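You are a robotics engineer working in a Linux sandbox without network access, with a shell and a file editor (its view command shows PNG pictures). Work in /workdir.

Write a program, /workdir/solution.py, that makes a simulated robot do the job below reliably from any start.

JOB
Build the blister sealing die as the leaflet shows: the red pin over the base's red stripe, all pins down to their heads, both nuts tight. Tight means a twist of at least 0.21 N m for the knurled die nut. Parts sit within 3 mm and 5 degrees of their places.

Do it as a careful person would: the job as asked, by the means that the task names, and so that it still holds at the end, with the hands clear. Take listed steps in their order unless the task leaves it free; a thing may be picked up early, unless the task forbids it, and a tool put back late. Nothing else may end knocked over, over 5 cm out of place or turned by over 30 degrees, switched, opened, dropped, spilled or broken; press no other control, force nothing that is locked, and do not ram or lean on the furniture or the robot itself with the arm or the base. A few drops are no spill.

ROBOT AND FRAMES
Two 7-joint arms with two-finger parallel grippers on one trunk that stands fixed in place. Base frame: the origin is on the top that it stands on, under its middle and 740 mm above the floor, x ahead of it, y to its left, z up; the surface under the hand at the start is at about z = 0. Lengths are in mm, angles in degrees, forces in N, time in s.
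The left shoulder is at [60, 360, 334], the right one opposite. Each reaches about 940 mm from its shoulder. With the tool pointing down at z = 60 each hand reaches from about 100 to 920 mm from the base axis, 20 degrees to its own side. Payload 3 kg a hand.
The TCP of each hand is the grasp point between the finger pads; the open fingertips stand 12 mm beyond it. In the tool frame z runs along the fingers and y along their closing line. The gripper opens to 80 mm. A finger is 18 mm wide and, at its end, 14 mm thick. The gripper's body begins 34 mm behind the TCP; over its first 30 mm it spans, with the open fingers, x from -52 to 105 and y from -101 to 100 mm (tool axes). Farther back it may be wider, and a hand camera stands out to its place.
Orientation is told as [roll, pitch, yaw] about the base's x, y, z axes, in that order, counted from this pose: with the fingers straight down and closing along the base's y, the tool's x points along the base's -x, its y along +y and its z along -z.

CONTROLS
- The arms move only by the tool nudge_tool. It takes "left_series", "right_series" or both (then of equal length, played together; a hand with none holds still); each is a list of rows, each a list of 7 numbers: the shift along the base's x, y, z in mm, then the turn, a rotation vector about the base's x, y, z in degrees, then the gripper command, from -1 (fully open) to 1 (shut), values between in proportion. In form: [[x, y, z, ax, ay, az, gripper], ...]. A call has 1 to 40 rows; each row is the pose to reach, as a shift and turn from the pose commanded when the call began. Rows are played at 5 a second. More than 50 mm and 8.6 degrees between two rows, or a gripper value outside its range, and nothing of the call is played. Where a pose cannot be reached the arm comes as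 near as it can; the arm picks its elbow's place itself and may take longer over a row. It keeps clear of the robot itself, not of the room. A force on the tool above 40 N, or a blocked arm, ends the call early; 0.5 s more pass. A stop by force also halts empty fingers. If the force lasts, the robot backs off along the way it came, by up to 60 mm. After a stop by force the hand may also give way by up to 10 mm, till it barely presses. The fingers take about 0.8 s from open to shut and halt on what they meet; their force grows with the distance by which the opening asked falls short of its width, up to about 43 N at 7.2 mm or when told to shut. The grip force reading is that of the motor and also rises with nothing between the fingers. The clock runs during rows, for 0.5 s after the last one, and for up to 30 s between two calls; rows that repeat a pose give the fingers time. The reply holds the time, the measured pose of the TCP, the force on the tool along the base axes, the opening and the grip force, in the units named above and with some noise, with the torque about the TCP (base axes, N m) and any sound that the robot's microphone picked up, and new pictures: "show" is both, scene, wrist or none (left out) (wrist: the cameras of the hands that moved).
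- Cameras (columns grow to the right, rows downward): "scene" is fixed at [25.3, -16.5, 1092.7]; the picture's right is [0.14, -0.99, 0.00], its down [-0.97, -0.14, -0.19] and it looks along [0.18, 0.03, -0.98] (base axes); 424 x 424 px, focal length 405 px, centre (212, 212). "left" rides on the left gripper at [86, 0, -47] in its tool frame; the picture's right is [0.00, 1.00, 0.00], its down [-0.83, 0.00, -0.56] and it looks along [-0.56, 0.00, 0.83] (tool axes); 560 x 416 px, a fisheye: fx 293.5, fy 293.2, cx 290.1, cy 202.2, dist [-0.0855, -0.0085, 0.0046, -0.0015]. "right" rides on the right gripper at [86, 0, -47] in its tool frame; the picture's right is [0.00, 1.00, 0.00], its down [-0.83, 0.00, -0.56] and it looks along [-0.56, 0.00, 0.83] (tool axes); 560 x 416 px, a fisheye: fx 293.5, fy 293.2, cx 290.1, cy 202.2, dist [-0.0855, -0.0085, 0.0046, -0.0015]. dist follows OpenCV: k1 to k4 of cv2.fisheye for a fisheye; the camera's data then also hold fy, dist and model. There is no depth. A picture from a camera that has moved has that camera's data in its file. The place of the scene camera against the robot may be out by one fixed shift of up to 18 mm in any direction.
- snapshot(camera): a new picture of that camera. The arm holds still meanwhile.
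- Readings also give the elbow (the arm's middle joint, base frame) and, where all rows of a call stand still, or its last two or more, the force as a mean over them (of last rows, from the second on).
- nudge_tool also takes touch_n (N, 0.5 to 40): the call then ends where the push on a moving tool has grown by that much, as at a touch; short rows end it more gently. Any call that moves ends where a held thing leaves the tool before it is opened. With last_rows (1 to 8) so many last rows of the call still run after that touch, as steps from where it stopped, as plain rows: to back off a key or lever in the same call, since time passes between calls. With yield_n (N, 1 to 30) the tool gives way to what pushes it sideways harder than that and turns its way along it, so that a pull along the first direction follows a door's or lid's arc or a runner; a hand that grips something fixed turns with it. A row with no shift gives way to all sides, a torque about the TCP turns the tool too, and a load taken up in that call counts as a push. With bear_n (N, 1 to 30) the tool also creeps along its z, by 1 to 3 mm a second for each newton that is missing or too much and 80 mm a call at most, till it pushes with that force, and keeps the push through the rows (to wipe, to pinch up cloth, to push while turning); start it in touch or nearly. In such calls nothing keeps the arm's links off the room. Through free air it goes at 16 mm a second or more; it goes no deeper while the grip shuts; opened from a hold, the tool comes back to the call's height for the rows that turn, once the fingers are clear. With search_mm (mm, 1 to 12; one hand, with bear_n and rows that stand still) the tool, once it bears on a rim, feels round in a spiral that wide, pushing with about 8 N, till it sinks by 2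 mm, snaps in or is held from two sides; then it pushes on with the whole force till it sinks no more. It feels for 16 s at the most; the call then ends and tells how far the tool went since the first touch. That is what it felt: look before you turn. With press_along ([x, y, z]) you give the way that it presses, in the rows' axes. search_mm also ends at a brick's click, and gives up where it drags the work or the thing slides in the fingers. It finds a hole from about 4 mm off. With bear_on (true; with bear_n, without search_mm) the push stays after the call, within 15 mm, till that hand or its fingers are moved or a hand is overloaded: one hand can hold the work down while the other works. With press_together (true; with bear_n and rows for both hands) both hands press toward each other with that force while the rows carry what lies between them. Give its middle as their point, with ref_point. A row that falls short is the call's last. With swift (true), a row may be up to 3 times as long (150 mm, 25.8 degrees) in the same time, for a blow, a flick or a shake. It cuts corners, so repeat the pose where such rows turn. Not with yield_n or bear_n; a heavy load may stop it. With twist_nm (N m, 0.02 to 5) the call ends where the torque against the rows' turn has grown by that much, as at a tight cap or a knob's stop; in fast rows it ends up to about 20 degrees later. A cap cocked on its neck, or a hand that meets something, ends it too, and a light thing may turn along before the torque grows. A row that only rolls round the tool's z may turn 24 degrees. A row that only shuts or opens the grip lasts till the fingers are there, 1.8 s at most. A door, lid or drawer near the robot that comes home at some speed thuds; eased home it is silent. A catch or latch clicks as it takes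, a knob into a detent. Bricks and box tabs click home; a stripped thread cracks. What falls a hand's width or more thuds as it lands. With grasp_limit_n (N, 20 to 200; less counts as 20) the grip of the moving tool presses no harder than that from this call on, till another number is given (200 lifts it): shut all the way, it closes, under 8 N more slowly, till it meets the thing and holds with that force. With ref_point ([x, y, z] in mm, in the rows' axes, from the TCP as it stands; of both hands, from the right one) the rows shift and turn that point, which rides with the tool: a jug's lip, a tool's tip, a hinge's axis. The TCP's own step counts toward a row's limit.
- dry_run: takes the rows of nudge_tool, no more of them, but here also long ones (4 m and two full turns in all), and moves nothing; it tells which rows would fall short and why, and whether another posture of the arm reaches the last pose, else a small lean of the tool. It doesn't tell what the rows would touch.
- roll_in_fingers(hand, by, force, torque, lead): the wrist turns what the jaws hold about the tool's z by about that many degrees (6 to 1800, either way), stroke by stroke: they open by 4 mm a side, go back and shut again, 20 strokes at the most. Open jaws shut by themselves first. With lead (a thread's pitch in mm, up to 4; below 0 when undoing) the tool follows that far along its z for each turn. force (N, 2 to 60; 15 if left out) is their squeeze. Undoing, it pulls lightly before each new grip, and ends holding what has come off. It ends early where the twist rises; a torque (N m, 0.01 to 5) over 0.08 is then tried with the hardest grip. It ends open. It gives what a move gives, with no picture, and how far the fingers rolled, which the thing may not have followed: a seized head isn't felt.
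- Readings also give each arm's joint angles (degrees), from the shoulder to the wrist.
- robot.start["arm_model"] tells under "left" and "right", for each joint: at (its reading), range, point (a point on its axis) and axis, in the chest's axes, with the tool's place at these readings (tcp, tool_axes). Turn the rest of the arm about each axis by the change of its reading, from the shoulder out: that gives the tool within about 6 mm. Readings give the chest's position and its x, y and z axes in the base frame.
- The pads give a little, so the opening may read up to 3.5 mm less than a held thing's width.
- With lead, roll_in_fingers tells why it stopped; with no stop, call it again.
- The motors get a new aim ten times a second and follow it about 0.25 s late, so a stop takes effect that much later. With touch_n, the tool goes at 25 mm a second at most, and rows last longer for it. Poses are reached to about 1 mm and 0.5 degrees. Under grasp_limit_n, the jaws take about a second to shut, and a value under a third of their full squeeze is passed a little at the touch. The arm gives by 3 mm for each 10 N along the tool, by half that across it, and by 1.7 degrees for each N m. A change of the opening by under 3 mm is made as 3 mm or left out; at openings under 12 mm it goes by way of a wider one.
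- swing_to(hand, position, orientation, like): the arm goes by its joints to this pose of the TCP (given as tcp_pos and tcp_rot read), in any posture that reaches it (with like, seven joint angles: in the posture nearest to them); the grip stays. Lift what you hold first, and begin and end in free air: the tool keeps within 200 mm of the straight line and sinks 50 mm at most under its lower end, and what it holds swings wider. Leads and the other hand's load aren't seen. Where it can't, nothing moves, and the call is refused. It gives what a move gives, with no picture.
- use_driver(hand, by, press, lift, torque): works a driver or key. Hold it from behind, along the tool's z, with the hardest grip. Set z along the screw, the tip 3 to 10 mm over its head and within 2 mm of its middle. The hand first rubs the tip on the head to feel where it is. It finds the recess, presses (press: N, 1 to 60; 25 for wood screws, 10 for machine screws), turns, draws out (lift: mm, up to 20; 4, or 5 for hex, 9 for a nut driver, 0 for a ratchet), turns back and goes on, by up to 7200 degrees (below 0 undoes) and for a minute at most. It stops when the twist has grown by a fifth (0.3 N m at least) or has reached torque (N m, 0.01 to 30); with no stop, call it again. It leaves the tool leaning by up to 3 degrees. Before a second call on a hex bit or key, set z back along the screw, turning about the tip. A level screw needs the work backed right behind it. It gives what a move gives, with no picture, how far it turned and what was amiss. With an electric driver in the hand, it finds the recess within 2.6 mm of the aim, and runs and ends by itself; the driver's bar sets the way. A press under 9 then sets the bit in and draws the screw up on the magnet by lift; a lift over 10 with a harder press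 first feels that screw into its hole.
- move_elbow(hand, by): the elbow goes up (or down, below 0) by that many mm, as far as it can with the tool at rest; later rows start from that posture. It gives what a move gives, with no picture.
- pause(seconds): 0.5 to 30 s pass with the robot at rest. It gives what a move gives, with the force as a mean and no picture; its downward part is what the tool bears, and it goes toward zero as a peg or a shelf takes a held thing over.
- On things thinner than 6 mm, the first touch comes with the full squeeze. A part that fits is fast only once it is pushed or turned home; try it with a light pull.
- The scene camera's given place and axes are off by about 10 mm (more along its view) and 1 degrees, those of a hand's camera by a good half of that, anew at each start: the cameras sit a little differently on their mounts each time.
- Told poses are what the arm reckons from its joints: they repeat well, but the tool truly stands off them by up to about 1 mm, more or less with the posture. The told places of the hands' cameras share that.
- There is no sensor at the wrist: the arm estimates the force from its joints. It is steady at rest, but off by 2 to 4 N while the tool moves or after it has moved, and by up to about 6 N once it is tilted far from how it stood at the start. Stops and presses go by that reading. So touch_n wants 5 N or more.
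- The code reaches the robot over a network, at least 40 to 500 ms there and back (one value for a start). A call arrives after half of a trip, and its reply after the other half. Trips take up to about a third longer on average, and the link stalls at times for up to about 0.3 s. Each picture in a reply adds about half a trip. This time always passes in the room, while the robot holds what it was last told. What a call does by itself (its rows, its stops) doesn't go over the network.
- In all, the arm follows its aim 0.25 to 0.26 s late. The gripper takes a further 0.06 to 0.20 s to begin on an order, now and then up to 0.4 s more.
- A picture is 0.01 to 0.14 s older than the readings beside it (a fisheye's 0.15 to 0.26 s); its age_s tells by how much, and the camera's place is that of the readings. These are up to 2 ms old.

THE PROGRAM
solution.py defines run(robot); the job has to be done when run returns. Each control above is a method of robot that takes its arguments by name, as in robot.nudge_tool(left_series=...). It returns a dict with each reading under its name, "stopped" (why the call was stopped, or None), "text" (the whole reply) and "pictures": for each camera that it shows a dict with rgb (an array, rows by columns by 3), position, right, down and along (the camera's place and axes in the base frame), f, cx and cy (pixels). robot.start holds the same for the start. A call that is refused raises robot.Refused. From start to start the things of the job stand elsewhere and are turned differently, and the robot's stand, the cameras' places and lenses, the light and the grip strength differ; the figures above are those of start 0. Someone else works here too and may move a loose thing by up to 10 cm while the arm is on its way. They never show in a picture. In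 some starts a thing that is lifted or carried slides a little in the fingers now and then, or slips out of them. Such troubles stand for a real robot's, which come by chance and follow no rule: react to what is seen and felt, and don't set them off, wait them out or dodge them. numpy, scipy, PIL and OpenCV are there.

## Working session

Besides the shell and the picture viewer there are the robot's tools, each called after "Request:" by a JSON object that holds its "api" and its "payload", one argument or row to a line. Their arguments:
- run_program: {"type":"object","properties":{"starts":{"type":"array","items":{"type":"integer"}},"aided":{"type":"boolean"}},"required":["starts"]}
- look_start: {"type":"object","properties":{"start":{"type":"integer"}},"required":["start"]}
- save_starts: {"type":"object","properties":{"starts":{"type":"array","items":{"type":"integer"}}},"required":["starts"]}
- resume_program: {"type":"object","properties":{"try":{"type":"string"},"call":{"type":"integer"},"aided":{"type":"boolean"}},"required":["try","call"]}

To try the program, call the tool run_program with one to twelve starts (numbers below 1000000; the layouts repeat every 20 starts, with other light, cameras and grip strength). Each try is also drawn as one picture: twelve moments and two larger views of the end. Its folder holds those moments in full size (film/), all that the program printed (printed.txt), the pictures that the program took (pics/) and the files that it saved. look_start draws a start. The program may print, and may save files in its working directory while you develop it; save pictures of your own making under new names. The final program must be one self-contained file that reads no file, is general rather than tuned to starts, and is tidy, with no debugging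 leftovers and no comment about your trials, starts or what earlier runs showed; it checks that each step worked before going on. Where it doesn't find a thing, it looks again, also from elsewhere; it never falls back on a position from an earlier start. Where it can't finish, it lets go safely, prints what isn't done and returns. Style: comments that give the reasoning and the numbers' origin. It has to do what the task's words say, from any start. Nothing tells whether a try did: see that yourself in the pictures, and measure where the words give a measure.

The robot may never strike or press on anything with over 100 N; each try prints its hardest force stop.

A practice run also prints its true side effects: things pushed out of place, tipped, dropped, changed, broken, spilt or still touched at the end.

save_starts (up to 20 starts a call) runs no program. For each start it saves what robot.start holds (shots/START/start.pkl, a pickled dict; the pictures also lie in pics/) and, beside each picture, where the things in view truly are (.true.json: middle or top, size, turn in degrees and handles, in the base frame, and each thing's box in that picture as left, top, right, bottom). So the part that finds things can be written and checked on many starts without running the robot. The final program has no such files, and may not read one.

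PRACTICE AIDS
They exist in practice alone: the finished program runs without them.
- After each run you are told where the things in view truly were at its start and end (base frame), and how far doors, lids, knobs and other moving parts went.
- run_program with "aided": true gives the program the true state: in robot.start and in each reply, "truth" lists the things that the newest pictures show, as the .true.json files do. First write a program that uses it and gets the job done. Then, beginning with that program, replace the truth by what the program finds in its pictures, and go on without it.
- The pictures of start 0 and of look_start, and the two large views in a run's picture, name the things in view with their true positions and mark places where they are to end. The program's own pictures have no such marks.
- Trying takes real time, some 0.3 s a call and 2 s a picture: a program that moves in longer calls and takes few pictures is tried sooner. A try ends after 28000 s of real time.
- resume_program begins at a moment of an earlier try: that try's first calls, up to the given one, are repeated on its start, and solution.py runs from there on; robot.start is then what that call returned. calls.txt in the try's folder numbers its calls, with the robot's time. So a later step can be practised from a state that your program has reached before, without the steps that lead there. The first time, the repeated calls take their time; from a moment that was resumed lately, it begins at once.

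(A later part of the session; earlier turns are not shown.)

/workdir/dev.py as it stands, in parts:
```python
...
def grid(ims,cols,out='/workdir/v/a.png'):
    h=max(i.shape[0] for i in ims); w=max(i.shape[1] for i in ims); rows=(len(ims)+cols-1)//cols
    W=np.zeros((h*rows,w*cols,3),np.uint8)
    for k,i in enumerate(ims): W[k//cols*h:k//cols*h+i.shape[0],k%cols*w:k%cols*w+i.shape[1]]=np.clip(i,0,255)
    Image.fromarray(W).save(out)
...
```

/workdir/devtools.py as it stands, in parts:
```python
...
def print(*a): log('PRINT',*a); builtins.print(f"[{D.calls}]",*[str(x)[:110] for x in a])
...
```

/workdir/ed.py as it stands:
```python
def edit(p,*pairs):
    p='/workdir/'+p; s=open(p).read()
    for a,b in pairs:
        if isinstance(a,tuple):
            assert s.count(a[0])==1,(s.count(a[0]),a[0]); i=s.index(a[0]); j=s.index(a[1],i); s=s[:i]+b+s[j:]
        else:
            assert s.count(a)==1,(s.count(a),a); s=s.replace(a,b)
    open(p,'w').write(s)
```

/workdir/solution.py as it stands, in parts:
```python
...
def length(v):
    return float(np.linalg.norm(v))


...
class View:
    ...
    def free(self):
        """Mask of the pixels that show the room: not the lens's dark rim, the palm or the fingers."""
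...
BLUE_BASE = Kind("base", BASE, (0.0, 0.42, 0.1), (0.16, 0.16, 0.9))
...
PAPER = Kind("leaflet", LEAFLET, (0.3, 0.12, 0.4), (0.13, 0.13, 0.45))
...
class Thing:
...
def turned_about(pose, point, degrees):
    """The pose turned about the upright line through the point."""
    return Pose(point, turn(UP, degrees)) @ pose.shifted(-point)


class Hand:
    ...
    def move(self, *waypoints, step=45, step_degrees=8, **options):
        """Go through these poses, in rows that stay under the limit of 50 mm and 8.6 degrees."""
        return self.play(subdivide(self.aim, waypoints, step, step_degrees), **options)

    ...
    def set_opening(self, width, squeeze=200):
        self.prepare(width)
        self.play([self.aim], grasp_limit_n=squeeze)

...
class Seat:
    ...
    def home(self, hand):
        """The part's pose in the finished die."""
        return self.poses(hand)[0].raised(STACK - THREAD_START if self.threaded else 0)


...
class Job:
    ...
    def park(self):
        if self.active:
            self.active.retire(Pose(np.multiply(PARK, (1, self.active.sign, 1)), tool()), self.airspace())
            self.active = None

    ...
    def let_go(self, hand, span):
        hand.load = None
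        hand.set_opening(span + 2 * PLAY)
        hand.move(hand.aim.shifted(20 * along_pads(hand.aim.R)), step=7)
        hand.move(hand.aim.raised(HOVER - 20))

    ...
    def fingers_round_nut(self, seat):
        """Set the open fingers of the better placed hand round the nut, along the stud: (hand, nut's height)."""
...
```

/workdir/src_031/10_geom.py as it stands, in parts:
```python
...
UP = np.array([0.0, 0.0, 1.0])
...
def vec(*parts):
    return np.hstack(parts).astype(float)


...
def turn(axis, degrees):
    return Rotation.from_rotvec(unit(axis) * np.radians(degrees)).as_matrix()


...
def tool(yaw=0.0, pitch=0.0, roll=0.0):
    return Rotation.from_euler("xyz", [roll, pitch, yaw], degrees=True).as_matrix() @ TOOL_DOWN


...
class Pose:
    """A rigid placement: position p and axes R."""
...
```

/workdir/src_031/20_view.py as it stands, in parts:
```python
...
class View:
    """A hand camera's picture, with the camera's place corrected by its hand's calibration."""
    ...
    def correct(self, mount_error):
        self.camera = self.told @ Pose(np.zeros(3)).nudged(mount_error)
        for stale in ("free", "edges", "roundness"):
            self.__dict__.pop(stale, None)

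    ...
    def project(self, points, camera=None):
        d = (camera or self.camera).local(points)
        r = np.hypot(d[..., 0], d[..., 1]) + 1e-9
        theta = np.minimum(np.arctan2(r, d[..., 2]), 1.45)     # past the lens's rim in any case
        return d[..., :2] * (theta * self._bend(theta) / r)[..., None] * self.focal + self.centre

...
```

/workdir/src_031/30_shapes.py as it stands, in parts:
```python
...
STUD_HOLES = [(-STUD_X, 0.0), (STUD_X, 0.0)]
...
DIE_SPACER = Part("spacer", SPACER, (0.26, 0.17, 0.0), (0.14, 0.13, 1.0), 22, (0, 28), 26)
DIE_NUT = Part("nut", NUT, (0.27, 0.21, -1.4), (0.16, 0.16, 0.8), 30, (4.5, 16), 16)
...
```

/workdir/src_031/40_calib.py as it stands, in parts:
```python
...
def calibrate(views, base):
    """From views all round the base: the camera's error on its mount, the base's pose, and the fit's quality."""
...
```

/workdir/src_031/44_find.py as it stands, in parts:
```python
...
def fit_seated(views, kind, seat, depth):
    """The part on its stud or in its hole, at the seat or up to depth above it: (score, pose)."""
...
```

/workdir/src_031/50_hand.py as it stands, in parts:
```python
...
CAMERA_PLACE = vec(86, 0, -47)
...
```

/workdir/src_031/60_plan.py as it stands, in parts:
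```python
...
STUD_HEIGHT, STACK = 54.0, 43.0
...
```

Request:
{"api": "run_program", "payload": {
  "starts": [100,101,102,103,104,105,106,107,108,109]
}}

```text
start 100: the program ran to its end; ended at 1333 s after 576 calls; force stops 0; side effects: none; picture: runs/031_start100/film.png
truly, at the start (base frame, mm): brown cavity plate middle [280.0, 355.0, 21.0], turned -90.0 degrees; orange sealing gasket middle [280.0, -315.0, 19.0], turned -90.0 degrees; brass guide pin middle [426.0, 49.0, 18.0], turned -117.0 degrees; brass guide pin middle [394.0, -66.0, 18.0], turned -75.0 degrees; red stop pin middle [373.0, 69.0, 18.0], turned 126.0 degrees; die spacer middle [434.0, -210.0, 18.0], turned -101.0 degrees; die spacer middle [425.0, -259.0, 18.0], turned -101.0 degrees; knurled die nut middle [415.0, -308.0, 12.0], turned -101.0 degrees; knurled die nut middle [405.0, -362.0, 12.0], turned -101.0 degrees; die parts tray middle [419.0, -288.0, 6.0], turned -101.0 degrees; leaflet middle [609.0, 20.0, 133.0], turned -91.0 degrees
truly, at the end (base frame, mm): brown cavity plate middle [301.0, 21.0, 45.0], turned -90.0 degrees; orange sealing gasket middle [301.0, 21.0, 53.0], turned -90.0 degrees; brass guide pin middle [345.0, 61.0, 55.0], turned -120.0 degrees; brass guide pin middle [345.0, -19.0, 55.0], turned -46.0 degrees; brass guide pin middle [257.0, 21.0, 55.0], turned 47.0 degrees; red stop pin middle [300.0, -51.0, 55.0], turned 81.0 degrees; die spacer middle [300.0, -98.0, 26.0], turned -102.0 degrees; knurled die nut middle [300.0, 138.0, 63.0], turned -55.0 degrees; knurled die nut middle [300.0, -98.0, 63.0], turned 55.0 degrees
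The die is built and both nuts are tight.

start 101: the program ran to its end; ended at 1496 s after 711 calls; force stops 0; side effects: none; picture: runs/031_start101/film.png
truly, at the start (base frame, mm): brown cavity plate middle [230.0, 255.0, 21.0], turned -90.0 degrees; orange sealing gasket middle [230.0, -415.0, 19.0], turned -90.0 degrees; brass guide pin middle [312.0, 81.0, 18.0], turned 118.0 degrees; brass guide pin middle [419.0, 45.0, 18.0], turned -99.0 degrees; red stop pin middle [424.0, 233.0, 18.0], turned 54.0 degrees; die spacer middle [371.0, -213.0, 18.0], turned -91.0 degrees; die spacer middle [370.0, -263.0, 18.0], turned -91.0 degrees; knurled die nut middle [370.0, -313.0, 12.0], turned -91.0 degrees; knurled die nut middle [369.0, -368.0, 12.0], turned -91.0 degrees; die parts tray middle [370.0, -293.0, 6.0], turned -91.0 degrees; leaflet middle [550.0, -52.0, 133.0], turned -90.0 degrees
truly, at the end (base frame, mm): brown cavity plate middle [249.0, -80.0, 45.0], turned -90.0 degrees; orange sealing gasket middle [249.0, -80.0, 53.0], turned -90.0 degrees; brass guide pin middle [293.0, -40.0, 55.0], turned 132.0 degrees; brass guide pin middle [294.0, -120.0, 55.0], turned -153.0 degrees; brass guide pin middle [205.0, -80.0, 55.0], turned 156.0 degrees; red stop pin middle [249.0, -152.0, 55.0], turned -6.0 degrees; die spacer middle [251.0, -198.0, 26.0], turned -151.0 degrees; knurled die nut middle [250.0, -198.0, 63.0], turned 21.0 degrees; knurled die nut middle [250.0, 38.0, 63.0], turned 39.0 degrees
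the nut is not where it was seen
The die is built and both nuts are tight.

start 102: the program ran to its end; ended at 1131 s after 579 calls; force stops 0; side effects: none; picture: runs/031_start102/film.png
truly, at the start (base frame, mm): brown cavity plate middle [230.0, 305.0, 21.0], turned -90.0 degrees; orange sealing gasket middle [230.0, -365.0, 19.0], turned -90.0 degrees; brass guide pin middle [402.0, 192.0, 18.0], turned -163.0 degrees; brass guide pin middle [413.0, 264.0, 6.0], turned -85.0 degrees; brass guide pin middle [351.0, -56.0, 18.0], turned 68.0 degrees; die spacer middle [368.0, -159.0, 18.0], turned -93.0 degrees; die spacer middle [365.0, -209.0, 18.0], turned -93.0 degrees; knurled die nut middle [363.0, -259.0, 12.0], turned -93.0 degrees; knurled die nut middle [360.0, -314.0, 12.0], turned -93.0 degrees; leaflet middle [534.0, -47.0, 133.0], turned -92.0 degrees; die parts tray middle [364.0, -239.0, 6.0], turned -93.0 degrees
truly, at the end (base frame, mm): brown cavity plate middle [250.0, -30.0, 45.0], turned -90.0 degrees; orange sealing gasket middle [250.0, -29.0, 53.0], turned -90.0 degrees; brass guide pin middle [206.0, -29.0, 55.0], turned 91.0 degrees; brass guide pin middle [293.0, -70.0, 55.0], turned 126.0 degrees; brass guide pin middle [294.0, 10.0, 55.0], turned 98.0 degrees; red stop pin middle [250.0, -101.0, 55.0], turned 88.0 degrees; die spacer middle [250.0, -148.0, 26.0], turned -63.0 degrees; knurled die nut middle [250.0, -148.0, 63.0], turned 24.0 degrees; knurled die nut middle [250.0, 88.0, 63.0], turned 14.0 degrees
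The die is built and both nuts are tight.

start 103: the program ran to its end; ended at 1258 s after 651 calls; force stops 0; side effects: none; picture: runs/031_start103/film.png
truly, at the start (base frame, mm): brown cavity plate middle [280.0, 355.0, 21.0], turned -90.0 degrees; orange sealing gasket middle [280.0, -315.0, 19.0], turned -90.0 degrees; brass guide pin middle [194.0, 170.0, 18.0], turned 60.0 degrees; brass guide pin middle [351.0, 166.0, 18.0], turned 141.0 degrees; brass guide pin middle [559.0, 323.0, 18.0], turned 179.0 degrees; red stop pin middle [381.0, 351.0, 18.0], turned -156.0 degrees; die spacer middle [410.0, -181.0, 18.0], turned -83.0 degrees; die spacer middle [416.0, -231.0, 18.0], turned -83.0 degrees; knurled die nut middle [422.0, -281.0, 12.0], turned -83.0 degrees; knurled die nut middle [428.0, -335.0, 12.0], turned -83.0 degrees; leaflet middle [600.0, -27.0, 133.0], turned -89.0 degrees; die parts tray middle [419.0, -261.0, 6.0], turned -83.0 degrees
truly, at the end (base frame, mm): brown cavity plate middle [300.0, 21.0, 45.0], turned -90.0 degrees; orange sealing gasket middle [300.0, 21.0, 52.0], turned -90.0 degrees; brass guide pin middle [344.0, 61.0, 55.0], turned 45.0 degrees; brass guide pin middle [344.0, -19.0, 55.0], turned 135.0 degrees; brass guide pin middle [257.0, 20.0, 55.0], turned 119.0 degrees; red stop pin middle [301.0, -52.0, 55.0], turned 100.0 degrees; die spacer middle [300.0, -98.0, 26.0], turned -82.0 degrees; knurled die nut middle [300.0, -98.0, 63.0], turned 38.0 degrees; knurled die nut middle [300.0, 138.0, 63.0], turned 132.0 degrees
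the gasket slipped out of the fingers
The die is built and both nuts are tight.

start 104: the program ran to its end; ended at 1173 s after 570 calls; force stops 0; side effects: none; picture: runs/031_start104/film.png
truly, at the start (base frame, mm): brown cavity plate middle [280.0, 355.0, 21.0], turned -90.0 degrees; orange sealing gasket middle [280.0, -315.0, 19.0], turned -90.0 degrees; brass guide pin middle [407.0, 2.0, 18.0], turned -75.0 degrees; brass guide pin middle [248.0, 190.0, 18.0], turned -32.0 degrees; brass guide pin middle [375.0, 76.0, 18.0], turned 119.0 degrees; red stop pin middle [162.0, 232.0, 18.0], turned 31.0 degrees; die spacer middle [405.0, -211.0, 18.0], turned -89.0 degrees; die spacer middle [406.0, -261.0, 18.0], turned -89.0 degrees; knurled die nut middle [407.0, -311.0, 12.0], turned -89.0 degrees; knurled die nut middle [408.0, -366.0, 12.0], turned -89.0 degrees; leaflet middle [572.0, 106.0, 133.0], turned -78.0 degrees; die parts tray middle [406.0, -291.0, 6.0], turned -89.0 degrees
truly, at the end (base frame, mm): brown cavity plate middle [300.0, 20.0, 45.0], turned -90.0 degrees; orange sealing gasket middle [300.0, 20.0, 53.0], turned -90.0 degrees; brass guide pin middle [256.0, 20.0, 55.0], turned -120.0 degrees; brass guide pin middle [344.0, 61.0, 55.0], turned -46.0 degrees; brass guide pin middle [344.0, -20.0, 55.0], turned -165.0 degrees; red stop pin middle [300.0, -52.0, 55.0], turned 32.0 degrees; die spacer middle [300.0, -98.0, 26.0], turned -89.0 degrees; knurled die nut middle [300.0, 138.0, 63.0], turned 66.0 degrees; knurled die nut middle [300.0, -98.0, 63.0], turned 43.0 degrees
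The die is built and both nuts are tight.

start 105: the program ran to its end; ended at 1198 s after 601 calls; force stops 0; side effects: none; picture: runs/031_start105/film.png
truly, at the start (base frame, mm): brown cavity plate middle [230.0, 305.0, 21.0], turned -90.0 degrees; orange sealing gasket middle [230.0, -365.0, 19.0], turned -90.0 degrees; brass guide pin middle [353.0, 19.0, 18.0], turned -147.0 degrees; brass guide pin middle [395.0, -4.0, 18.0], turned -48.0 degrees; die spacer middle [374.0, -102.0, 18.0], turned -99.0 degrees; die spacer middle [366.0, -151.0, 18.0], turned -99.0 degrees; knurled die nut middle [358.0, -200.0, 12.0], turned -99.0 degrees; knurled die nut middle [349.0, -255.0, 12.0], turned -99.0 degrees; leaflet middle [565.0, -140.0, 133.0], turned -90.0 degrees; die parts tray middle [361.0, -181.0, 6.0], turned -99.0 degrees
truly, at the end (base frame, mm): brown cavity plate middle [250.0, -30.0, 45.0], turned -90.0 degrees; orange sealing gasket middle [250.0, -29.0, 53.0], turned -90.0 degrees; brass guide pin middle [294.0, -70.0, 55.0], turned -162.0 degrees; brass guide pin middle [294.0, 10.0, 55.0], turned 8.0 degrees; brass guide pin middle [206.0, -30.0, 55.0], turned 8.0 degrees; red stop pin middle [250.0, -101.0, 55.0], turned -38.0 degrees; die spacer middle [250.0, -149.0, 26.0], turned -125.0 degrees; knurled die nut middle [250.0, 88.0, 63.0], turned -55.0 degrees; knurled die nut middle [250.0, -148.0, 63.0], turned -94.0 degrees
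The die is built and both nuts are tight.

start 106: the program ran to its end; ended at 2267 s after 1170 calls; force stops 1, the hardest at 40 N; side effects: none; picture: runs/031_start106/film.png
truly, at the start (base frame, mm): brown cavity plate middle [280.0, 255.0, 21.0], turned -90.0 degrees; orange sealing gasket middle [280.0, -415.0, 19.0], turned -90.0 degrees; brass guide pin middle [400.0, -50.0, 18.0], turned -110.0 degrees; brass guide pin middle [192.0, -68.0, 18.0], turned -101.0 degrees; brass guide pin middle [560.0, 143.0, 18.0], turned -119.0 degrees; red stop pin middle [363.0, 64.0, 18.0], turned 89.0 degrees; die spacer middle [430.0, -165.0, 18.0], turned -87.0 degrees; die spacer middle [432.0, -215.0, 18.0], turned -87.0 degrees; knurled die nut middle [434.0, -265.0, 12.0], turned -87.0 degrees; knurled die nut middle [437.0, -320.0, 12.0], turned -87.0 degrees; leaflet middle [611.0, -104.0, 133.0], turned -92.0 degrees; die parts tray middle [433.0, -245.0, 6.0], turned -87.0 degrees
truly, at the end (base frame, mm): brown cavity plate middle [300.0, -80.0, 45.0], turned -90.0 degrees; orange sealing gasket middle [300.0, -80.0, 53.0], turned -90.0 degrees; brass guide pin middle [343.0, -119.0, 55.0], turned -125.0 degrees; brass guide pin middle [344.0, -39.0, 55.0], turned -90.0 degrees; brass guide pin middle [255.0, -80.0, 55.0], turned -105.0 degrees; red stop pin middle [300.0, -152.0, 55.0], turned 105.0 degrees; die spacer middle [299.0, -198.0, 26.0], turned 57.0 degrees; knurled die nut middle [300.0, -198.0, 63.0], turned -92.0 degrees; knurled die nut middle [300.0, 38.0, 63.0], turned 62.0 degrees
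the spacer slipped out of the fingers
the spacer slipped out of the fingers
the spacer is not where it was seen
the gasket slipped out of the fingers
the brass pin slipped out of the fingers
the brass pin slipped out of the fingers
the brass pin slipped out of the fingers
The die is built and both nuts are tight.

start 107: the program ran to its end; ended at 1096 s after 556 calls; force stops 0; side effects: none; picture: runs/031_start107/film.png
truly, at the start (base frame, mm): brown cavity plate middle [280.0, 255.0, 21.0], turned -90.0 degrees; orange sealing gasket middle [280.0, -415.0, 19.0], turned -90.0 degrees; brass guide pin middle [361.0, 64.0, 18.0], turned -33.0 degrees; brass guide pin middle [470.0, 275.0, 18.0], turned 118.0 degrees; brass guide pin middle [430.0, 352.0, 18.0], turned 32.0 degrees; red stop pin middle [449.0, -44.0, 18.0], turned 48.0 degrees; die spacer middle [436.0, -161.0, 18.0], turned -100.0 degrees; die spacer middle [428.0, -210.0, 18.0], turned -100.0 degrees; knurled die nut middle [420.0, -259.0, 12.0], turned -100.0 degrees; knurled die nut middle [411.0, -314.0, 12.0], turned -100.0 degrees; leaflet middle [602.0, -78.0, 133.0], turned -89.0 degrees; die parts tray middle [423.0, -240.0, 6.0], turned -100.0 degrees
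truly, at the end (base frame, mm): brown cavity plate middle [301.0, -81.0, 45.0], turned -90.0 degrees; orange sealing gasket middle [300.0, -81.0, 53.0], turned -90.0 degrees; brass guide pin middle [345.0, -121.0, 55.0], turned -32.0 degrees; brass guide pin middle [344.0, -41.0, 55.0], turned 108.0 degrees; brass guide pin middle [256.0, -81.0, 55.0], turned -35.0 degrees; red stop pin middle [300.0, -153.0, 55.0], turned -11.0 degrees; die spacer middle [300.0, -199.0, 26.0], turned -91.0 degrees; knurled die nut middle [300.0, -198.0, 63.0], turned -89.0 degrees; knurled die nut middle [300.0, 38.0, 63.0], turned -62.0 degrees
The die is built and both nuts are tight.

start 108: the program ran to its end; ended at 1282 s after 596 calls; force stops 0; side effects: none; picture: runs/031_start108/film.png
truly, at the start (base frame, mm): brown cavity plate middle [230.0, 205.0, 21.0], turned -90.0 degrees; orange sealing gasket middle [230.0, -465.0, 19.0], turned -90.0 degrees; brass guide pin middle [424.0, 264.0, 18.0], turned 42.0 degrees; brass guide pin middle [499.0, 146.0, 18.0], turned 67.0 degrees; brass guide pin middle [422.0, 217.0, 18.0], turned -113.0 degrees; red stop pin middle [106.0, -177.0, 18.0], turned -4.0 degrees; die spacer middle [367.0, -272.0, 18.0], turned -83.0 degrees; die spacer middle [373.0, -322.0, 18.0], turned -83.0 degrees; knurled die nut middle [380.0, -372.0, 12.0], turned -83.0 degrees; knurled die nut middle [387.0, -426.0, 12.0], turned -83.0 degrees; leaflet middle [561.0, -150.0, 133.0], turned -89.0 degrees; die parts tray middle [377.0, -352.0, 6.0], turned -83.0 degrees
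truly, at the end (base frame, mm): brown cavity plate middle [250.0, -130.0, 45.0], turned -90.0 degrees; orange sealing gasket middle [249.0, -130.0, 53.0], turned -90.0 degrees; brass guide pin middle [293.0, -90.0, 55.0], turned -4.0 degrees; brass guide pin middle [293.0, -170.0, 55.0], turned 33.0 degrees; brass guide pin middle [206.0, -130.0, 55.0], turned -174.0 degrees; red stop pin middle [249.0, -202.0, 55.0], turned 11.0 degrees; die spacer middle [250.0, -248.0, 26.0], turned -97.0 degrees; knurled die nut middle [250.0, -12.0, 63.0], turned 57.0 degrees; knurled die nut middle [250.0, -248.0, 63.0], turned 116.0 degrees
The die is built and both nuts are tight.

start 109: the program ran to its end; ended at 1185 s after 567 calls; force stops 0; side effects: none; picture: runs/031_start109/film.png
truly, at the start (base frame, mm): brown cavity plate middle [280.0, 255.0, 21.0], turned -90.0 degrees; orange sealing gasket middle [280.0, -415.0, 19.0], turned -90.0 degrees; brass guide pin middle [342.0, 92.0, 18.0], turned -105.0 degrees; brass guide pin middle [460.0, -88.0, 18.0], turned -100.0 degrees; brass guide pin middle [372.0, 329.0, 18.0], turned 120.0 degrees; red stop pin middle [388.0, 27.0, 18.0], turned 7.0 degrees; die spacer middle [422.0, -187.0, 18.0], turned -95.0 degrees; die spacer middle [418.0, -237.0, 18.0], turned -95.0 degrees; knurled die nut middle [414.0, -286.0, 12.0], turned -95.0 degrees; knurled die nut middle [409.0, -341.0, 12.0], turned -95.0 degrees; leaflet middle [608.0, -107.0, 133.0], turned -91.0 degrees; die parts tray middle [415.0, -266.0, 6.0], turned -95.0 degrees
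truly, at the end (base frame, mm): brown cavity plate middle [300.0, -80.0, 45.0], turned -90.0 degrees; orange sealing gasket middle [300.0, -80.0, 53.0], turned -90.0 degrees; brass guide pin middle [344.0, -120.0, 55.0], turned -120.0 degrees; brass guide pin middle [344.0, -39.0, 55.0], turned -179.0 degrees; brass guide pin middle [256.0, -80.0, 55.0], turned 45.0 degrees; red stop pin middle [300.0, -152.0, 55.0], turned 67.0 degrees; die spacer middle [300.0, -199.0, 26.0], turned -110.0 degrees; knurled die nut middle [300.0, -198.0, 63.0], turned -86.0 degrees; knurled die nut middle [300.0, 38.0, 63.0], turned 62.0 degrees
The die is built and both nuts are tight.
```

```bash
cd /workdir && cmp solution.py runs/031_start100/solution.py && echo same && ls runs/031_start100 runs/031_start100/film && ls runs/031_start100/pics | tail -8 && tail -30 runs/031_start100/calls.txt | cut -c1-220 && python -c "
from PIL import Image; print(Image.open('runs/031_start100/film.png').size)"
```

```text
same
runs/031_start100:
calls.txt
film
film.png
pics
printed.txt
solution.py

runs/031_start100/film:
00_0s.png
01_35s.png
02_83s.png
03_123s.png
04_189s.png
05_265s.png
06_406s.png
07_563s.png
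08_729s.png
09_913s.png
10_1167s.png
11_1333s.png
619_left.json
619_left.png
624_left.json
624_left.png
628_left.json
628_left.png
632_left.json
632_left.png
547 1282.5 s nudge_tool
548 1283.6 s nudge_tool
549 1284.8 s nudge_tool
550 1286.3 s nudge_tool
551 1287.8 s nudge_tool
552 1289.0 s nudge_tool
553 1289.5 s dry_run
554 1294.5 s nudge_tool
555 1296.5 s nudge_tool
556 1297.9 s pause
557 1298.3 s snapshot
558 1298.9 s dry_run
559 1302.6 s nudge_tool
560 1304.1 s pause
561 1304.5 s snapshot
562 1305.2 s dry_run
563 1308.6 s nudge_tool
564 1310.0 s pause
565 1310.4 s snapshot
566 1311.1 s dry_run
567 1314.6 s nudge_tool
568 1316.0 s pause
569 1316.4 s snapshot
570 1317.0 s dry_run
571 1319.5 s nudge_tool
572 1321.0 s pause
573 1321.4 s snapshot
574 1327.0 s nudge_tool
575 1331.8 s nudge_tool
576 1333.2 s swing_to
(1280, 1000)
```

View /workdir/runs/031_start106/film.png

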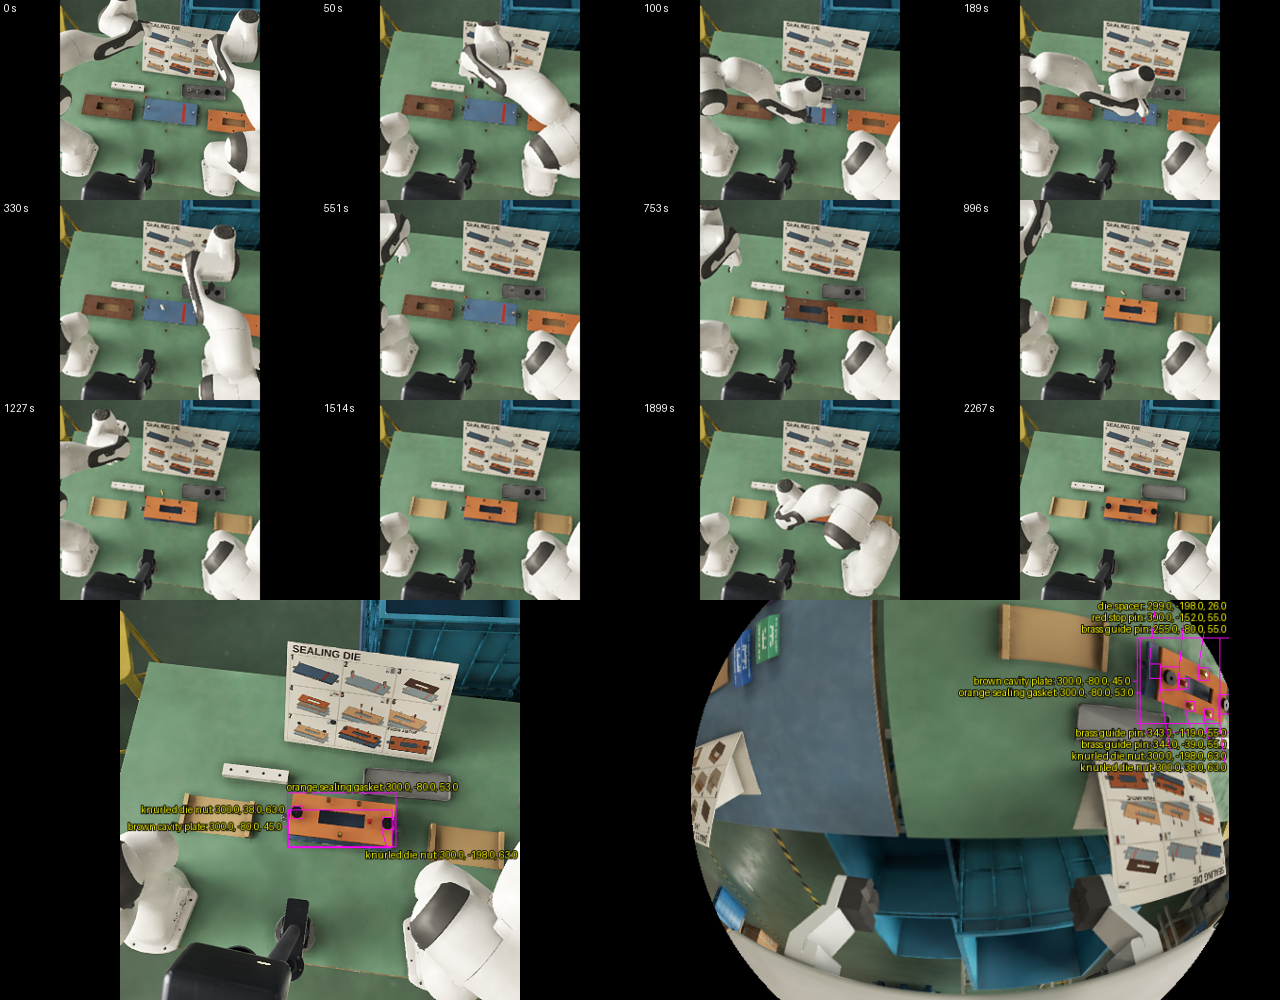

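```bash
cd /workdir && cat > t17.py <<'EOF'
# end pictures of a batch: the die from the last review, and both nuts enlarged
from dev import *
import json,os
BASES={100:(300,20),101:(250,-80),102:(250,-30),103:(300,20),104:(300,20),105:(250,-30),106:(300,-80),107:(300,-80),108:(250,-130),109:(300,-80)}
def load(p):
    j=json.load(open(p[:-4]+'.json')); j['rgb']=np.array(Image.open(p).convert('RGB'))
    cam=np.column_stack([j['right'],j['down'],j['along']]); mount=np.column_stack([[0,1,0],[-.83,0,-.56],[-.56,0,.83]])
    R=Rotation.from_matrix(cam@np.linalg.inv(mount)).as_matrix()
    return View(j,Pose(vec(j['position'])-R@CAMERA_PLACE,R),80,np.zeros(6))
def cut(v,p,w,h,s):
    u=v.project(vec(p)[None])[0]
    return cv2.resize(cv2.getRectSubPix(v.rgb,(w,h),(float(u[0]),float(u[1]))),None,fx=s,fy=s,interpolation=cv2.INTER_CUBIC)
tiles=[]
for s,(x,y) in BASES.items():
    P=sorted(glob.glob(f'runs/031_start{s}/pics/*.png'),key=lambda p:int(os.path.basename(p).split('_')[0]))[-5:]
    V=[load(p) for p in P]
    err,base,q=calibrate(V,Pose([x,y,12],turn(UP,-90)))
    for v in V: v.correct(err)
    out=[]
    for stud in STUD_HOLES:
        up=fit_seated(V,DIE_NUT,base@Pose(vec(stud,STACK)),13)
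        down=fit_seated(V,DIE_NUT,base@Pose(vec(stud,STACK+16),turn([1,0,0],180)),13)
        out.append(f"up {up[0]:.2f} dz {up[1].p[2]-base.p[2]-STACK:+.1f} / over {down[0]:.2f}")
    print(s,f'q {q:.2f}',' | '.join(out),flush=True)
    im=cut(V[0],[x,y,45],420,210,1.5); cv2.putText(im,str(s),(6,22),0,0.8,(255,255,0),2); tiles.append(im)
grid(tiles,2)
EOF
ulimit -v 3000000; timeout 400 python t17.py
```

```text
100 q 0.64 up 0.61 dz -1.7 / over 0.32 | up 0.64 dz -0.3 / over 0.37
101 q 0.56 up 0.06 dz +10.7 / over 0.05 | up 0.25 dz -1.0 / over 0.22
102 q 0.54 up 0.21 dz +0.5 / over 0.15 | up 0.34 dz +0.3 / over 0.23
103 q 0.56 up 0.05 dz +10.2 / over 0.05 | up 0.07 dz -2.1 / over 0.10
104 q 0.66 up 0.34 dz -0.5 / over 0.21 | up 0.38 dz -2.3 / over 0.25
105 q 0.53 up 0.35 dz +0.0 / over 0.17 | up 0.28 dz +0.9 / over 0.21
106 q 0.61 up 0.07 dz +13.6 / over 0.08 | up 0.04 dz +0.9 / over 0.06
107 q 0.50 up 0.08 dz +9.8 / over 0.06 | up 0.13 dz -1.3 / over 0.18
108 q 0.55 up 0.05 dz +10.3 / over 0.04 | up 0.24 dz -1.7 / over 0.24
109 q 0.58 up 0.06 dz +10.8 / over 0.07 | up 0.06 dz +13.7 / over 0.06
```

```bash
cd /workdir && python - <<'EOF'
from ed import edit
edit('t17.py',("""    P=sorted(glob.glob(f'runs/031_start{s}/pics/*.png'),key=lambda p:int(os.path.basename(p).split('_')[0]))[-5:]
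    V=[load(p) for p in P]
    err,base,q=calibrate(V,Pose([x,y,12],turn(UP,-90)))
""","""    A=sorted(glob.glob(f'runs/031_start{s}/pics/*.png'),key=lambda p:int(os.path.basename(p).split('_')[0]))
    P=A[-5:]; side=P[-1].split('_')[-1]
    V=[load(p) for p in P]
    C=[v for v in (load(p) for p in A[3:26] if p.endswith(side)) if v.tool.p[2]<260][:5]
    err,base,q=calibrate(C,Pose([x,y,12],turn(UP,-90)))
"""))
EOF
ulimit -v 3000000; timeout 400 python t17.py
```

```text
100 q 0.96 up 0.85 dz +0.4 / over 0.44 | up 0.86 dz +0.3 / over 0.46
101 q 0.97 up 0.77 dz +0.1 / over 0.41 | up 0.80 dz -0.3 / over 0.43
102 q 0.96 up 0.78 dz +0.4 / over 0.40 | up 0.87 dz +0.3 / over 0.45
103 q 0.97 up 0.83 dz +0.4 / over 0.44 | up 0.87 dz +0.3 / over 0.47
104 q 0.95 up 0.86 dz +0.6 / over 0.44 | up 0.86 dz +0.2 / over 0.45
105 q 0.97 up 0.83 dz +0.4 / over 0.43 | up 0.81 dz -0.3 / over 0.41
106 q 0.96 up 0.84 dz +0.0 / over 0.44 | up 0.86 dz +0.3 / over 0.46
107 q 0.97 up 0.77 dz +0.9 / over 0.40 | up 0.83 dz +0.4 / over 0.43
108 q 0.97 up 0.85 dz +0.4 / over 0.46 | up 0.88 dz +0.0 / over 0.45
109 q 0.96 up 0.82 dz +0.7 / over 0.44 | up 0.82 dz +0.2 / over 0.46
```

View /workdir/v/a.png

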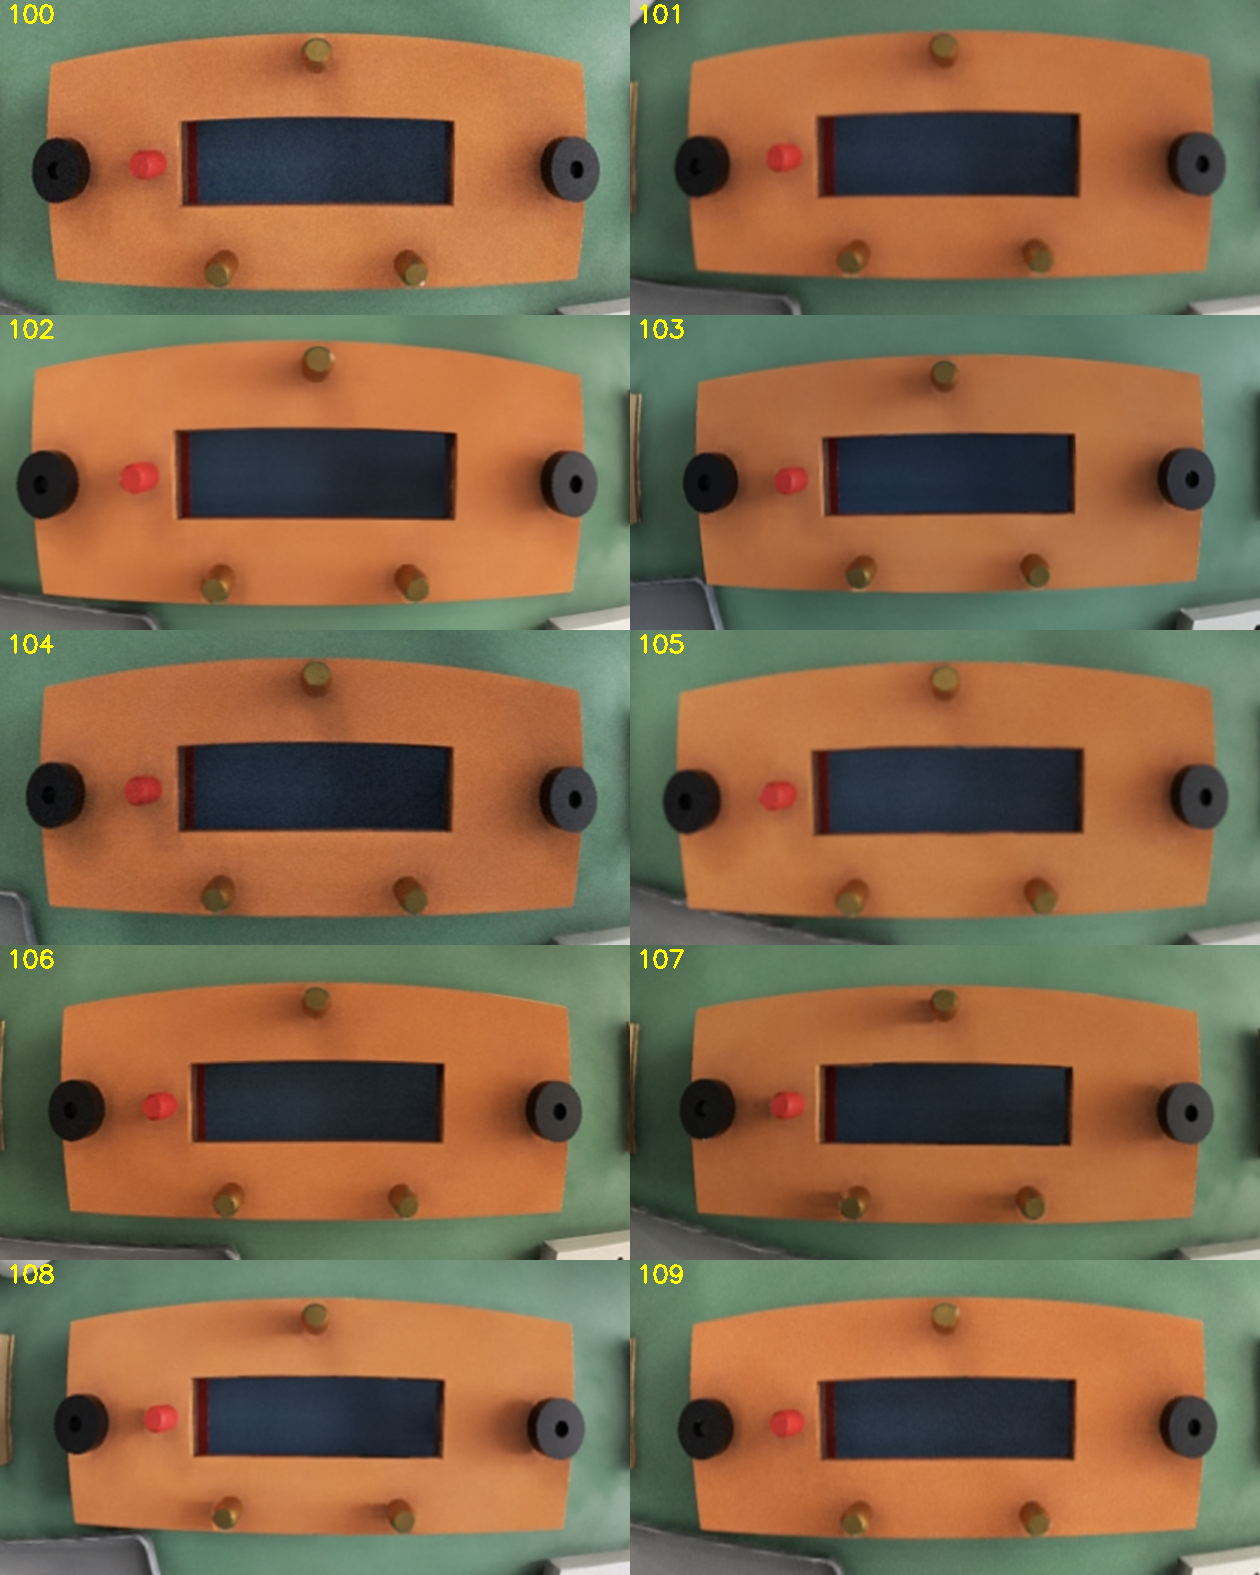

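```bash
cd /workdir && cat > t18.py <<'EOF'
# torque readings in the last steps of each accepted takes_twist (logged runs)
import glob,re,numpy as np
R=[]
for d in sorted(glob.glob('runs/0[23][079]_start*/log.txt')):
    L=open(d).read().split('\n'); out=[]
    for i,l in enumerate(L):
        if 'takes_twist True' in l:
            j=i-1; T=[]
            while 'grasp_limit_n' not in L[j]:
                m=re.search(r'Tz (\S+) w (\S+)',L[j])
                if m: T.append(float(m[1]))
                j-=1
            T0=[float(m[1]) for k in range(j-3,j+1) for m in [re.search(r'Tz (\S+) w',L[k])] if m]
            T=T[::-1]; v=np.mean(T[-3:])-np.mean(T0); out.append(f"n={len(T)} {v:+.2f}"); R.append(v)
    if out: print(d[5:16],' | '.join(out))
R=np.abs(R); print(len(R),'min',R.min().round(2),'median',np.median(R).round(2),np.sort(R)[:6].round(2))
EOF
python t18.py; sed -n 1,60p exp_torque.py
```

```text
027_start20 n=7 +0.34 | n=5 +0.20
027_start21 n=1 +0.25 | n=2 +0.35
027_start24 n=6 +0.24 | n=2 +0.29
027_start25 n=8 +0.35 | n=7 +0.18
027_start27 n=2 +0.36 | n=7 +0.33
027_start32 n=6 +0.20 | n=6 +0.17
027_start34 n=8 +0.43 | n=2 +0.22
027_start35 n=2 +0.14 | n=7 +0.32
027_start38 n=7 +0.36 | n=8 +0.05
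027_start39 n=8 +0.36 | n=8 +0.26
029_start42 n=8 +0.08 | n=3 +0.38
029_start46 n=7 +0.42 | n=5 +0.34
029_start48 n=4 +0.23 | n=4 +0.41
029_start49 n=2 +0.24 | n=4 +0.25
029_start50 n=6 +0.36 | n=7 +0.40
029_start51 n=7 +0.30 | n=4 +0.37
029_start53 n=13 +0.25 | n=4 +0.14
029_start56 n=5 +0.36 | n=7 +0.36
029_start57 n=3 +0.16 | n=4 +0.47
030_start40 n=7 +0.32 | n=2 +0.39 | n=7 +0.29
030_start47 n=3 +0.43 | n=3 +0.25 | n=3 +0.26
030_start54 n=7 +0.35 | n=6 +0.15 | n=6 +0.08
030_start58 n=6 +0.26 | n=5 +0.22 | n=5 +0.27
030_start61 n=6 +0.21 | n=6 +0.29 | n=3 +0.28
53 min 0.05 median 0.29 [0.05 0.08 0.08 0.14 0.14 0.15]

def torque_test(job):
    seat=[s for s in job.built if s.threaded][0]
    hand,_=job.grip_nut(seat,0,Hand.MID_TWIST); hand.set_opening(0)
    def yaw():
        job.robot.snapshot(camera=hand.side); c=seat.poses(hand)[0].p
        return [t['yaw'] for t in D.truth if 'nut' in t['name'] and length(vec(t['centre'])-c)<30]
    def stroke(d,tw,step=2):
        y=bearing(hand.pose.R[:,0]); hand.move(turned_about(hand.aim,hand.aim.p,d),step_degrees=step,**({'twist_nm':tw} if tw else {}))
        log('TQ',d,tw,'turned',round((bearing(hand.pose.R[:,0])-y+180)%360-180,1),'stop',hand.stopped[12:60],'nut',yaw(),'w',hand.opening)
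    log('TQ start',yaw(),hand.reply[hand.side+'_gripper_force'])
    for tw in (0.4,0.5,0.6,0.8,1.1): stroke(-20,tw)
    stroke(-30,None,6)
    stroke(60,None,6); stroke(15,None,6)
    for tw in (0.3,0.3,0.35,0.4,0.45,0.5,0.6,0.8): stroke(-24,tw)
    job.let_go(hand,DIE_NUT)
_build=Job.build
def build(job):
    _build(job)
    if len(job.tight)==2: torque_test(job)
Job.build=build
```

```bash
cd /workdir && cat > t19.py <<'EOF'
# both spacers on their studs in the pictures taken right after they were let go; calls at the end of each tightening
exec(open('t17.py').read().split('tiles=[]')[0])
for s,(x,y) in BASES.items():
    A=sorted(glob.glob(f'runs/031_start{s}/pics/*.png'),key=lambda p:int(os.path.basename(p).split('_')[0]))
    cal={}
    for side in ('left.png','right.png'):
        C=[v for v in (load(p) for p in A[3:26] if p.endswith(side)) if v.tool.p[2]<260][:5]
        cal[side]=calibrate(C,Pose([x,y,12],turn(UP,-90)))
    best=[0,0]
    for p in A[19:(130 if s==106 else 45)]:
        j=json.load(open(p[:-4]+'.json'))
        if j['position'][2]>260: continue
        err,base,_=cal[p.split('_')[-1]]; v=load(p); v.correct(err)
        for k,stud in enumerate(STUD_HOLES):
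            sc,pose=fit_seated([v],DIE_SPACER,base@Pose(vec(stud,0)),1)
            best[k]=max(best[k],sc)
    print(s,'spacers',np.round(best,2),flush=True)
EOF
ulimit -v 3000000; timeout 550 python t19.py
```

```text
100 spacers [0.63 0.7 ]
101 spacers [0.59 0.67]
102 spacers [0.52 0.71]
103 spacers [0.53 0.65]
104 spacers [0.48 0.53]
105 spacers [0.61 0.59]
106 spacers [0.47 0.74]
107 spacers [0.49 0.66]
108 spacers [0.48 0.61]
109 spacers [0.44 0.63]
```

```bash
cd /workdir && cp solution.py solution_final.py
cat > exp_tight.py <<'EOF'


# ======================= twist measurement on a finished die (dev only) =======================
def run(robot):
    class R:
        Refused=robot.Refused
        start=dict(robot.start)
        def __getattr__(s,n):
            def g(**k):
                s.last=getattr(robot,n)(**k); return s.last
            return g
    r=R(); r.start.setdefault('arm_model',{s:{'point':[None,[60,y,0]]} for s,y in (('left',360),('right',-360))})
    r.start.setdefault('chest position',[0,0,334])
    job=Job(r); T=r.snapshot(camera='scene')['truth']
    g=[t for t in T if 'gasket' in t['name']][0]['centre']
    base=Pose([round(g[0]/10)*10,round(g[1]/10)*10,12],turn(UP,-90))
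    job.fixtures[BLUE_BASE]=Thing(BLUE_BASE,base)
    for t in T:
        if 'leaflet' in t['name']:
            A=turn(UP,t['yaw']); job.fixtures[PAPER]=Thing(PAPER,Pose(vec(t['centre'][:2],0)-105*A[:,1],A))
    for h in job.hands: h.base=base
    for s in job.seats: job.built[s]=Thing(s.kind,s.home(job.hands[0]))
    job.seen_on=lambda seat,hand,views:(job.built[seat],0)
    for seat in job.seats[-2:]:
        hand,_=job.fingers_round_nut(seat); c=seat.home(hand).p
        def nut():
            return [(t['yaw'],t.get('tilt')) for t in r.snapshot(camera=hand.side)['truth'] if 'nut' in t['name'] and length(vec(t['centre'])-c)<30]
        def steps(n):
            out=[]
            for _ in range(n):
                hand.move(turned_about(hand.aim,hand.aim.p,-3)); out.append(r.last[hand.side+'_ft_torque'][2])
            return np.array(out)
        y0=nut(); home=hand.aim; free=steps(20); hand.move(home)
        hand.set_opening(0,squeeze=25); held=steps(20); y1=nut()
        d=(held-free)[4:]
        print(f"nut y={c[1]:.0f} {hand.side}: true yaw/tilt {y0} -> {y1}; twist {d.mean():+.2f} +- {d.std()/4:.2f} N m (free {free.mean():+.2f})")
        job.let_go(hand,DIE_NUT.width)
    job.park()
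EOF
cat solution_final.py exp_tight.py > solution.py && python -c "import ast;ast.parse(open('solution.py').read())" && for s in 100 101 102 103 104 105 106 107 108 109; do echo $s $(tail -1 runs/031_start$s/calls.txt); done
```

```text
100 576 1333.2 s swing_to
101 711 1495.7 s swing_to
102 579 1131.3 s swing_to
103 651 1258.3 s swing_to
104 570 1172.9 s swing_to
105 601 1197.5 s swing_to
106 1170 2266.4 s swing_to
107 556 1095.6 s swing_to
108 596 1282.3 s swing_to
109 567 1184.6 s swing_to
```

Request:
{"api": "resume_program", "payload": {
  "try": "031_start107",
  "call": 556,
  "aided": true
}}

```text
start 107: the program ran to its end; ended at 1241 s after 121 calls; force stops 0; side effects: none; picture: runs/032_start107/film.png
truly, at the start (base frame, mm): brown cavity plate middle [280.0, 255.0, 21.0], turned -90.0 degrees; orange sealing gasket middle [280.0, -415.0, 19.0], turned -90.0 degrees; brass guide pin middle [361.0, 64.0, 18.0], turned -33.0 degrees; brass guide pin middle [470.0, 275.0, 18.0], turned 118.0 degrees; brass guide pin middle [430.0, 352.0, 18.0], turned 32.0 degrees; red stop pin middle [449.0, -44.0, 18.0], turned 48.0 degrees; die spacer middle [436.0, -161.0, 18.0], turned -100.0 degrees; die spacer middle [428.0, -210.0, 18.0], turned -100.0 degrees; knurled die nut middle [420.0, -259.0, 12.0], turned -100.0 degrees; knurled die nut middle [411.0, -314.0, 12.0], turned -100.0 degrees; leaflet middle [602.0, -78.0, 133.0], turned -89.0 degrees; die parts tray middle [423.0, -240.0, 6.0], turned -100.0 degrees
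truly, at the end (base frame, mm): brown cavity plate middle [301.0, -81.0, 45.0], turned -90.0 degrees; orange sealing gasket middle [300.0, -81.0, 53.0], turned -90.0 degrees; brass guide pin middle [345.0, -121.0, 55.0], turned -32.0 degrees; brass guide pin middle [344.0, -41.0, 55.0], turned 108.0 degrees; brass guide pin middle [256.0, -81.0, 55.0], turned -35.0 degrees; red stop pin middle [300.0, -153.0, 55.0], turned -11.0 degrees; die spacer middle [300.0, -199.0, 26.0], turned -91.0 degrees; knurled die nut middle [300.0, -198.0, 63.0], turned -91.0 degrees; knurled die nut middle [300.0, 38.0, 63.0], turned -63.0 degrees
nut y=38 right: true yaw/tilt [(-62.0, 0)] -> [(-63.0, 0)]; twist +0.27 +- 0.04 N m (free +0.12)
nut y=-198 left: true yaw/tilt [(-89.0, 0)] -> [(-91.0, 0)]; twist +0.20 +- 0.04 N m (free +0.10)
```

```bash
cd /workdir
python - <<'EOF'
s=open('exp_tight.py').read()
head=s[:s.index("    for seat in job.seats[-2:]:")]
open('exp_head.py','w').write(head)
open('exp_curve.py','w').write('''    import json; out=[]
    for seat in job.seats[-2:]:
        hand,_=job.fingers_round_nut(seat); c=seat.home(hand).p; r.snapshot(camera=hand.side)
        def yaw(reply): return [t['yaw'] for t in reply['truth'] if 'nut' in t['name'] and length(vec(t['centre'])-c)<30]
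        def steps(tag,d,n,reads=3):
            for k in range(n):
                hand.move(turned_about(hand.aim,hand.aim.p,d)); T=[r.last[hand.side+'_ft_torque'][2]]
                for _ in range(reads): T.append(r.pause(seconds=0.5)[hand.side+'_ft_torque'][2])
                out.append(dict(y=round(c[1]),tag=tag,k=k,T=T,nut=yaw(r.snapshot(camera=hand.side) if k%4==3 and 'free' not in tag else r.last),w=hand.opening,
                    hand=r.last[hand.side+'_tcp_rot'][2],g=r.last[hand.side+'_gripper_force'],text=r.last['text'][-80:] if 'crack' in r.last['text'] else ''))
        steps('free-',-2,12); steps('free+',2,12)
        hand.set_opening(0); steps('on',-2,16)
        for rep in range(2):
            steps('undo',3,16,0); steps('redo',-2,28)
        job.let_go(hand,DIE_NUT.width)
        json.dump(out,open('curve.json','w'))
    job.park()
''')
EOF
cat solution_final.py exp_head.py exp_curve.py > solution.py && python -c "import ast;ast.parse(open('solution.py').read())"
```

```text
(no output)
```

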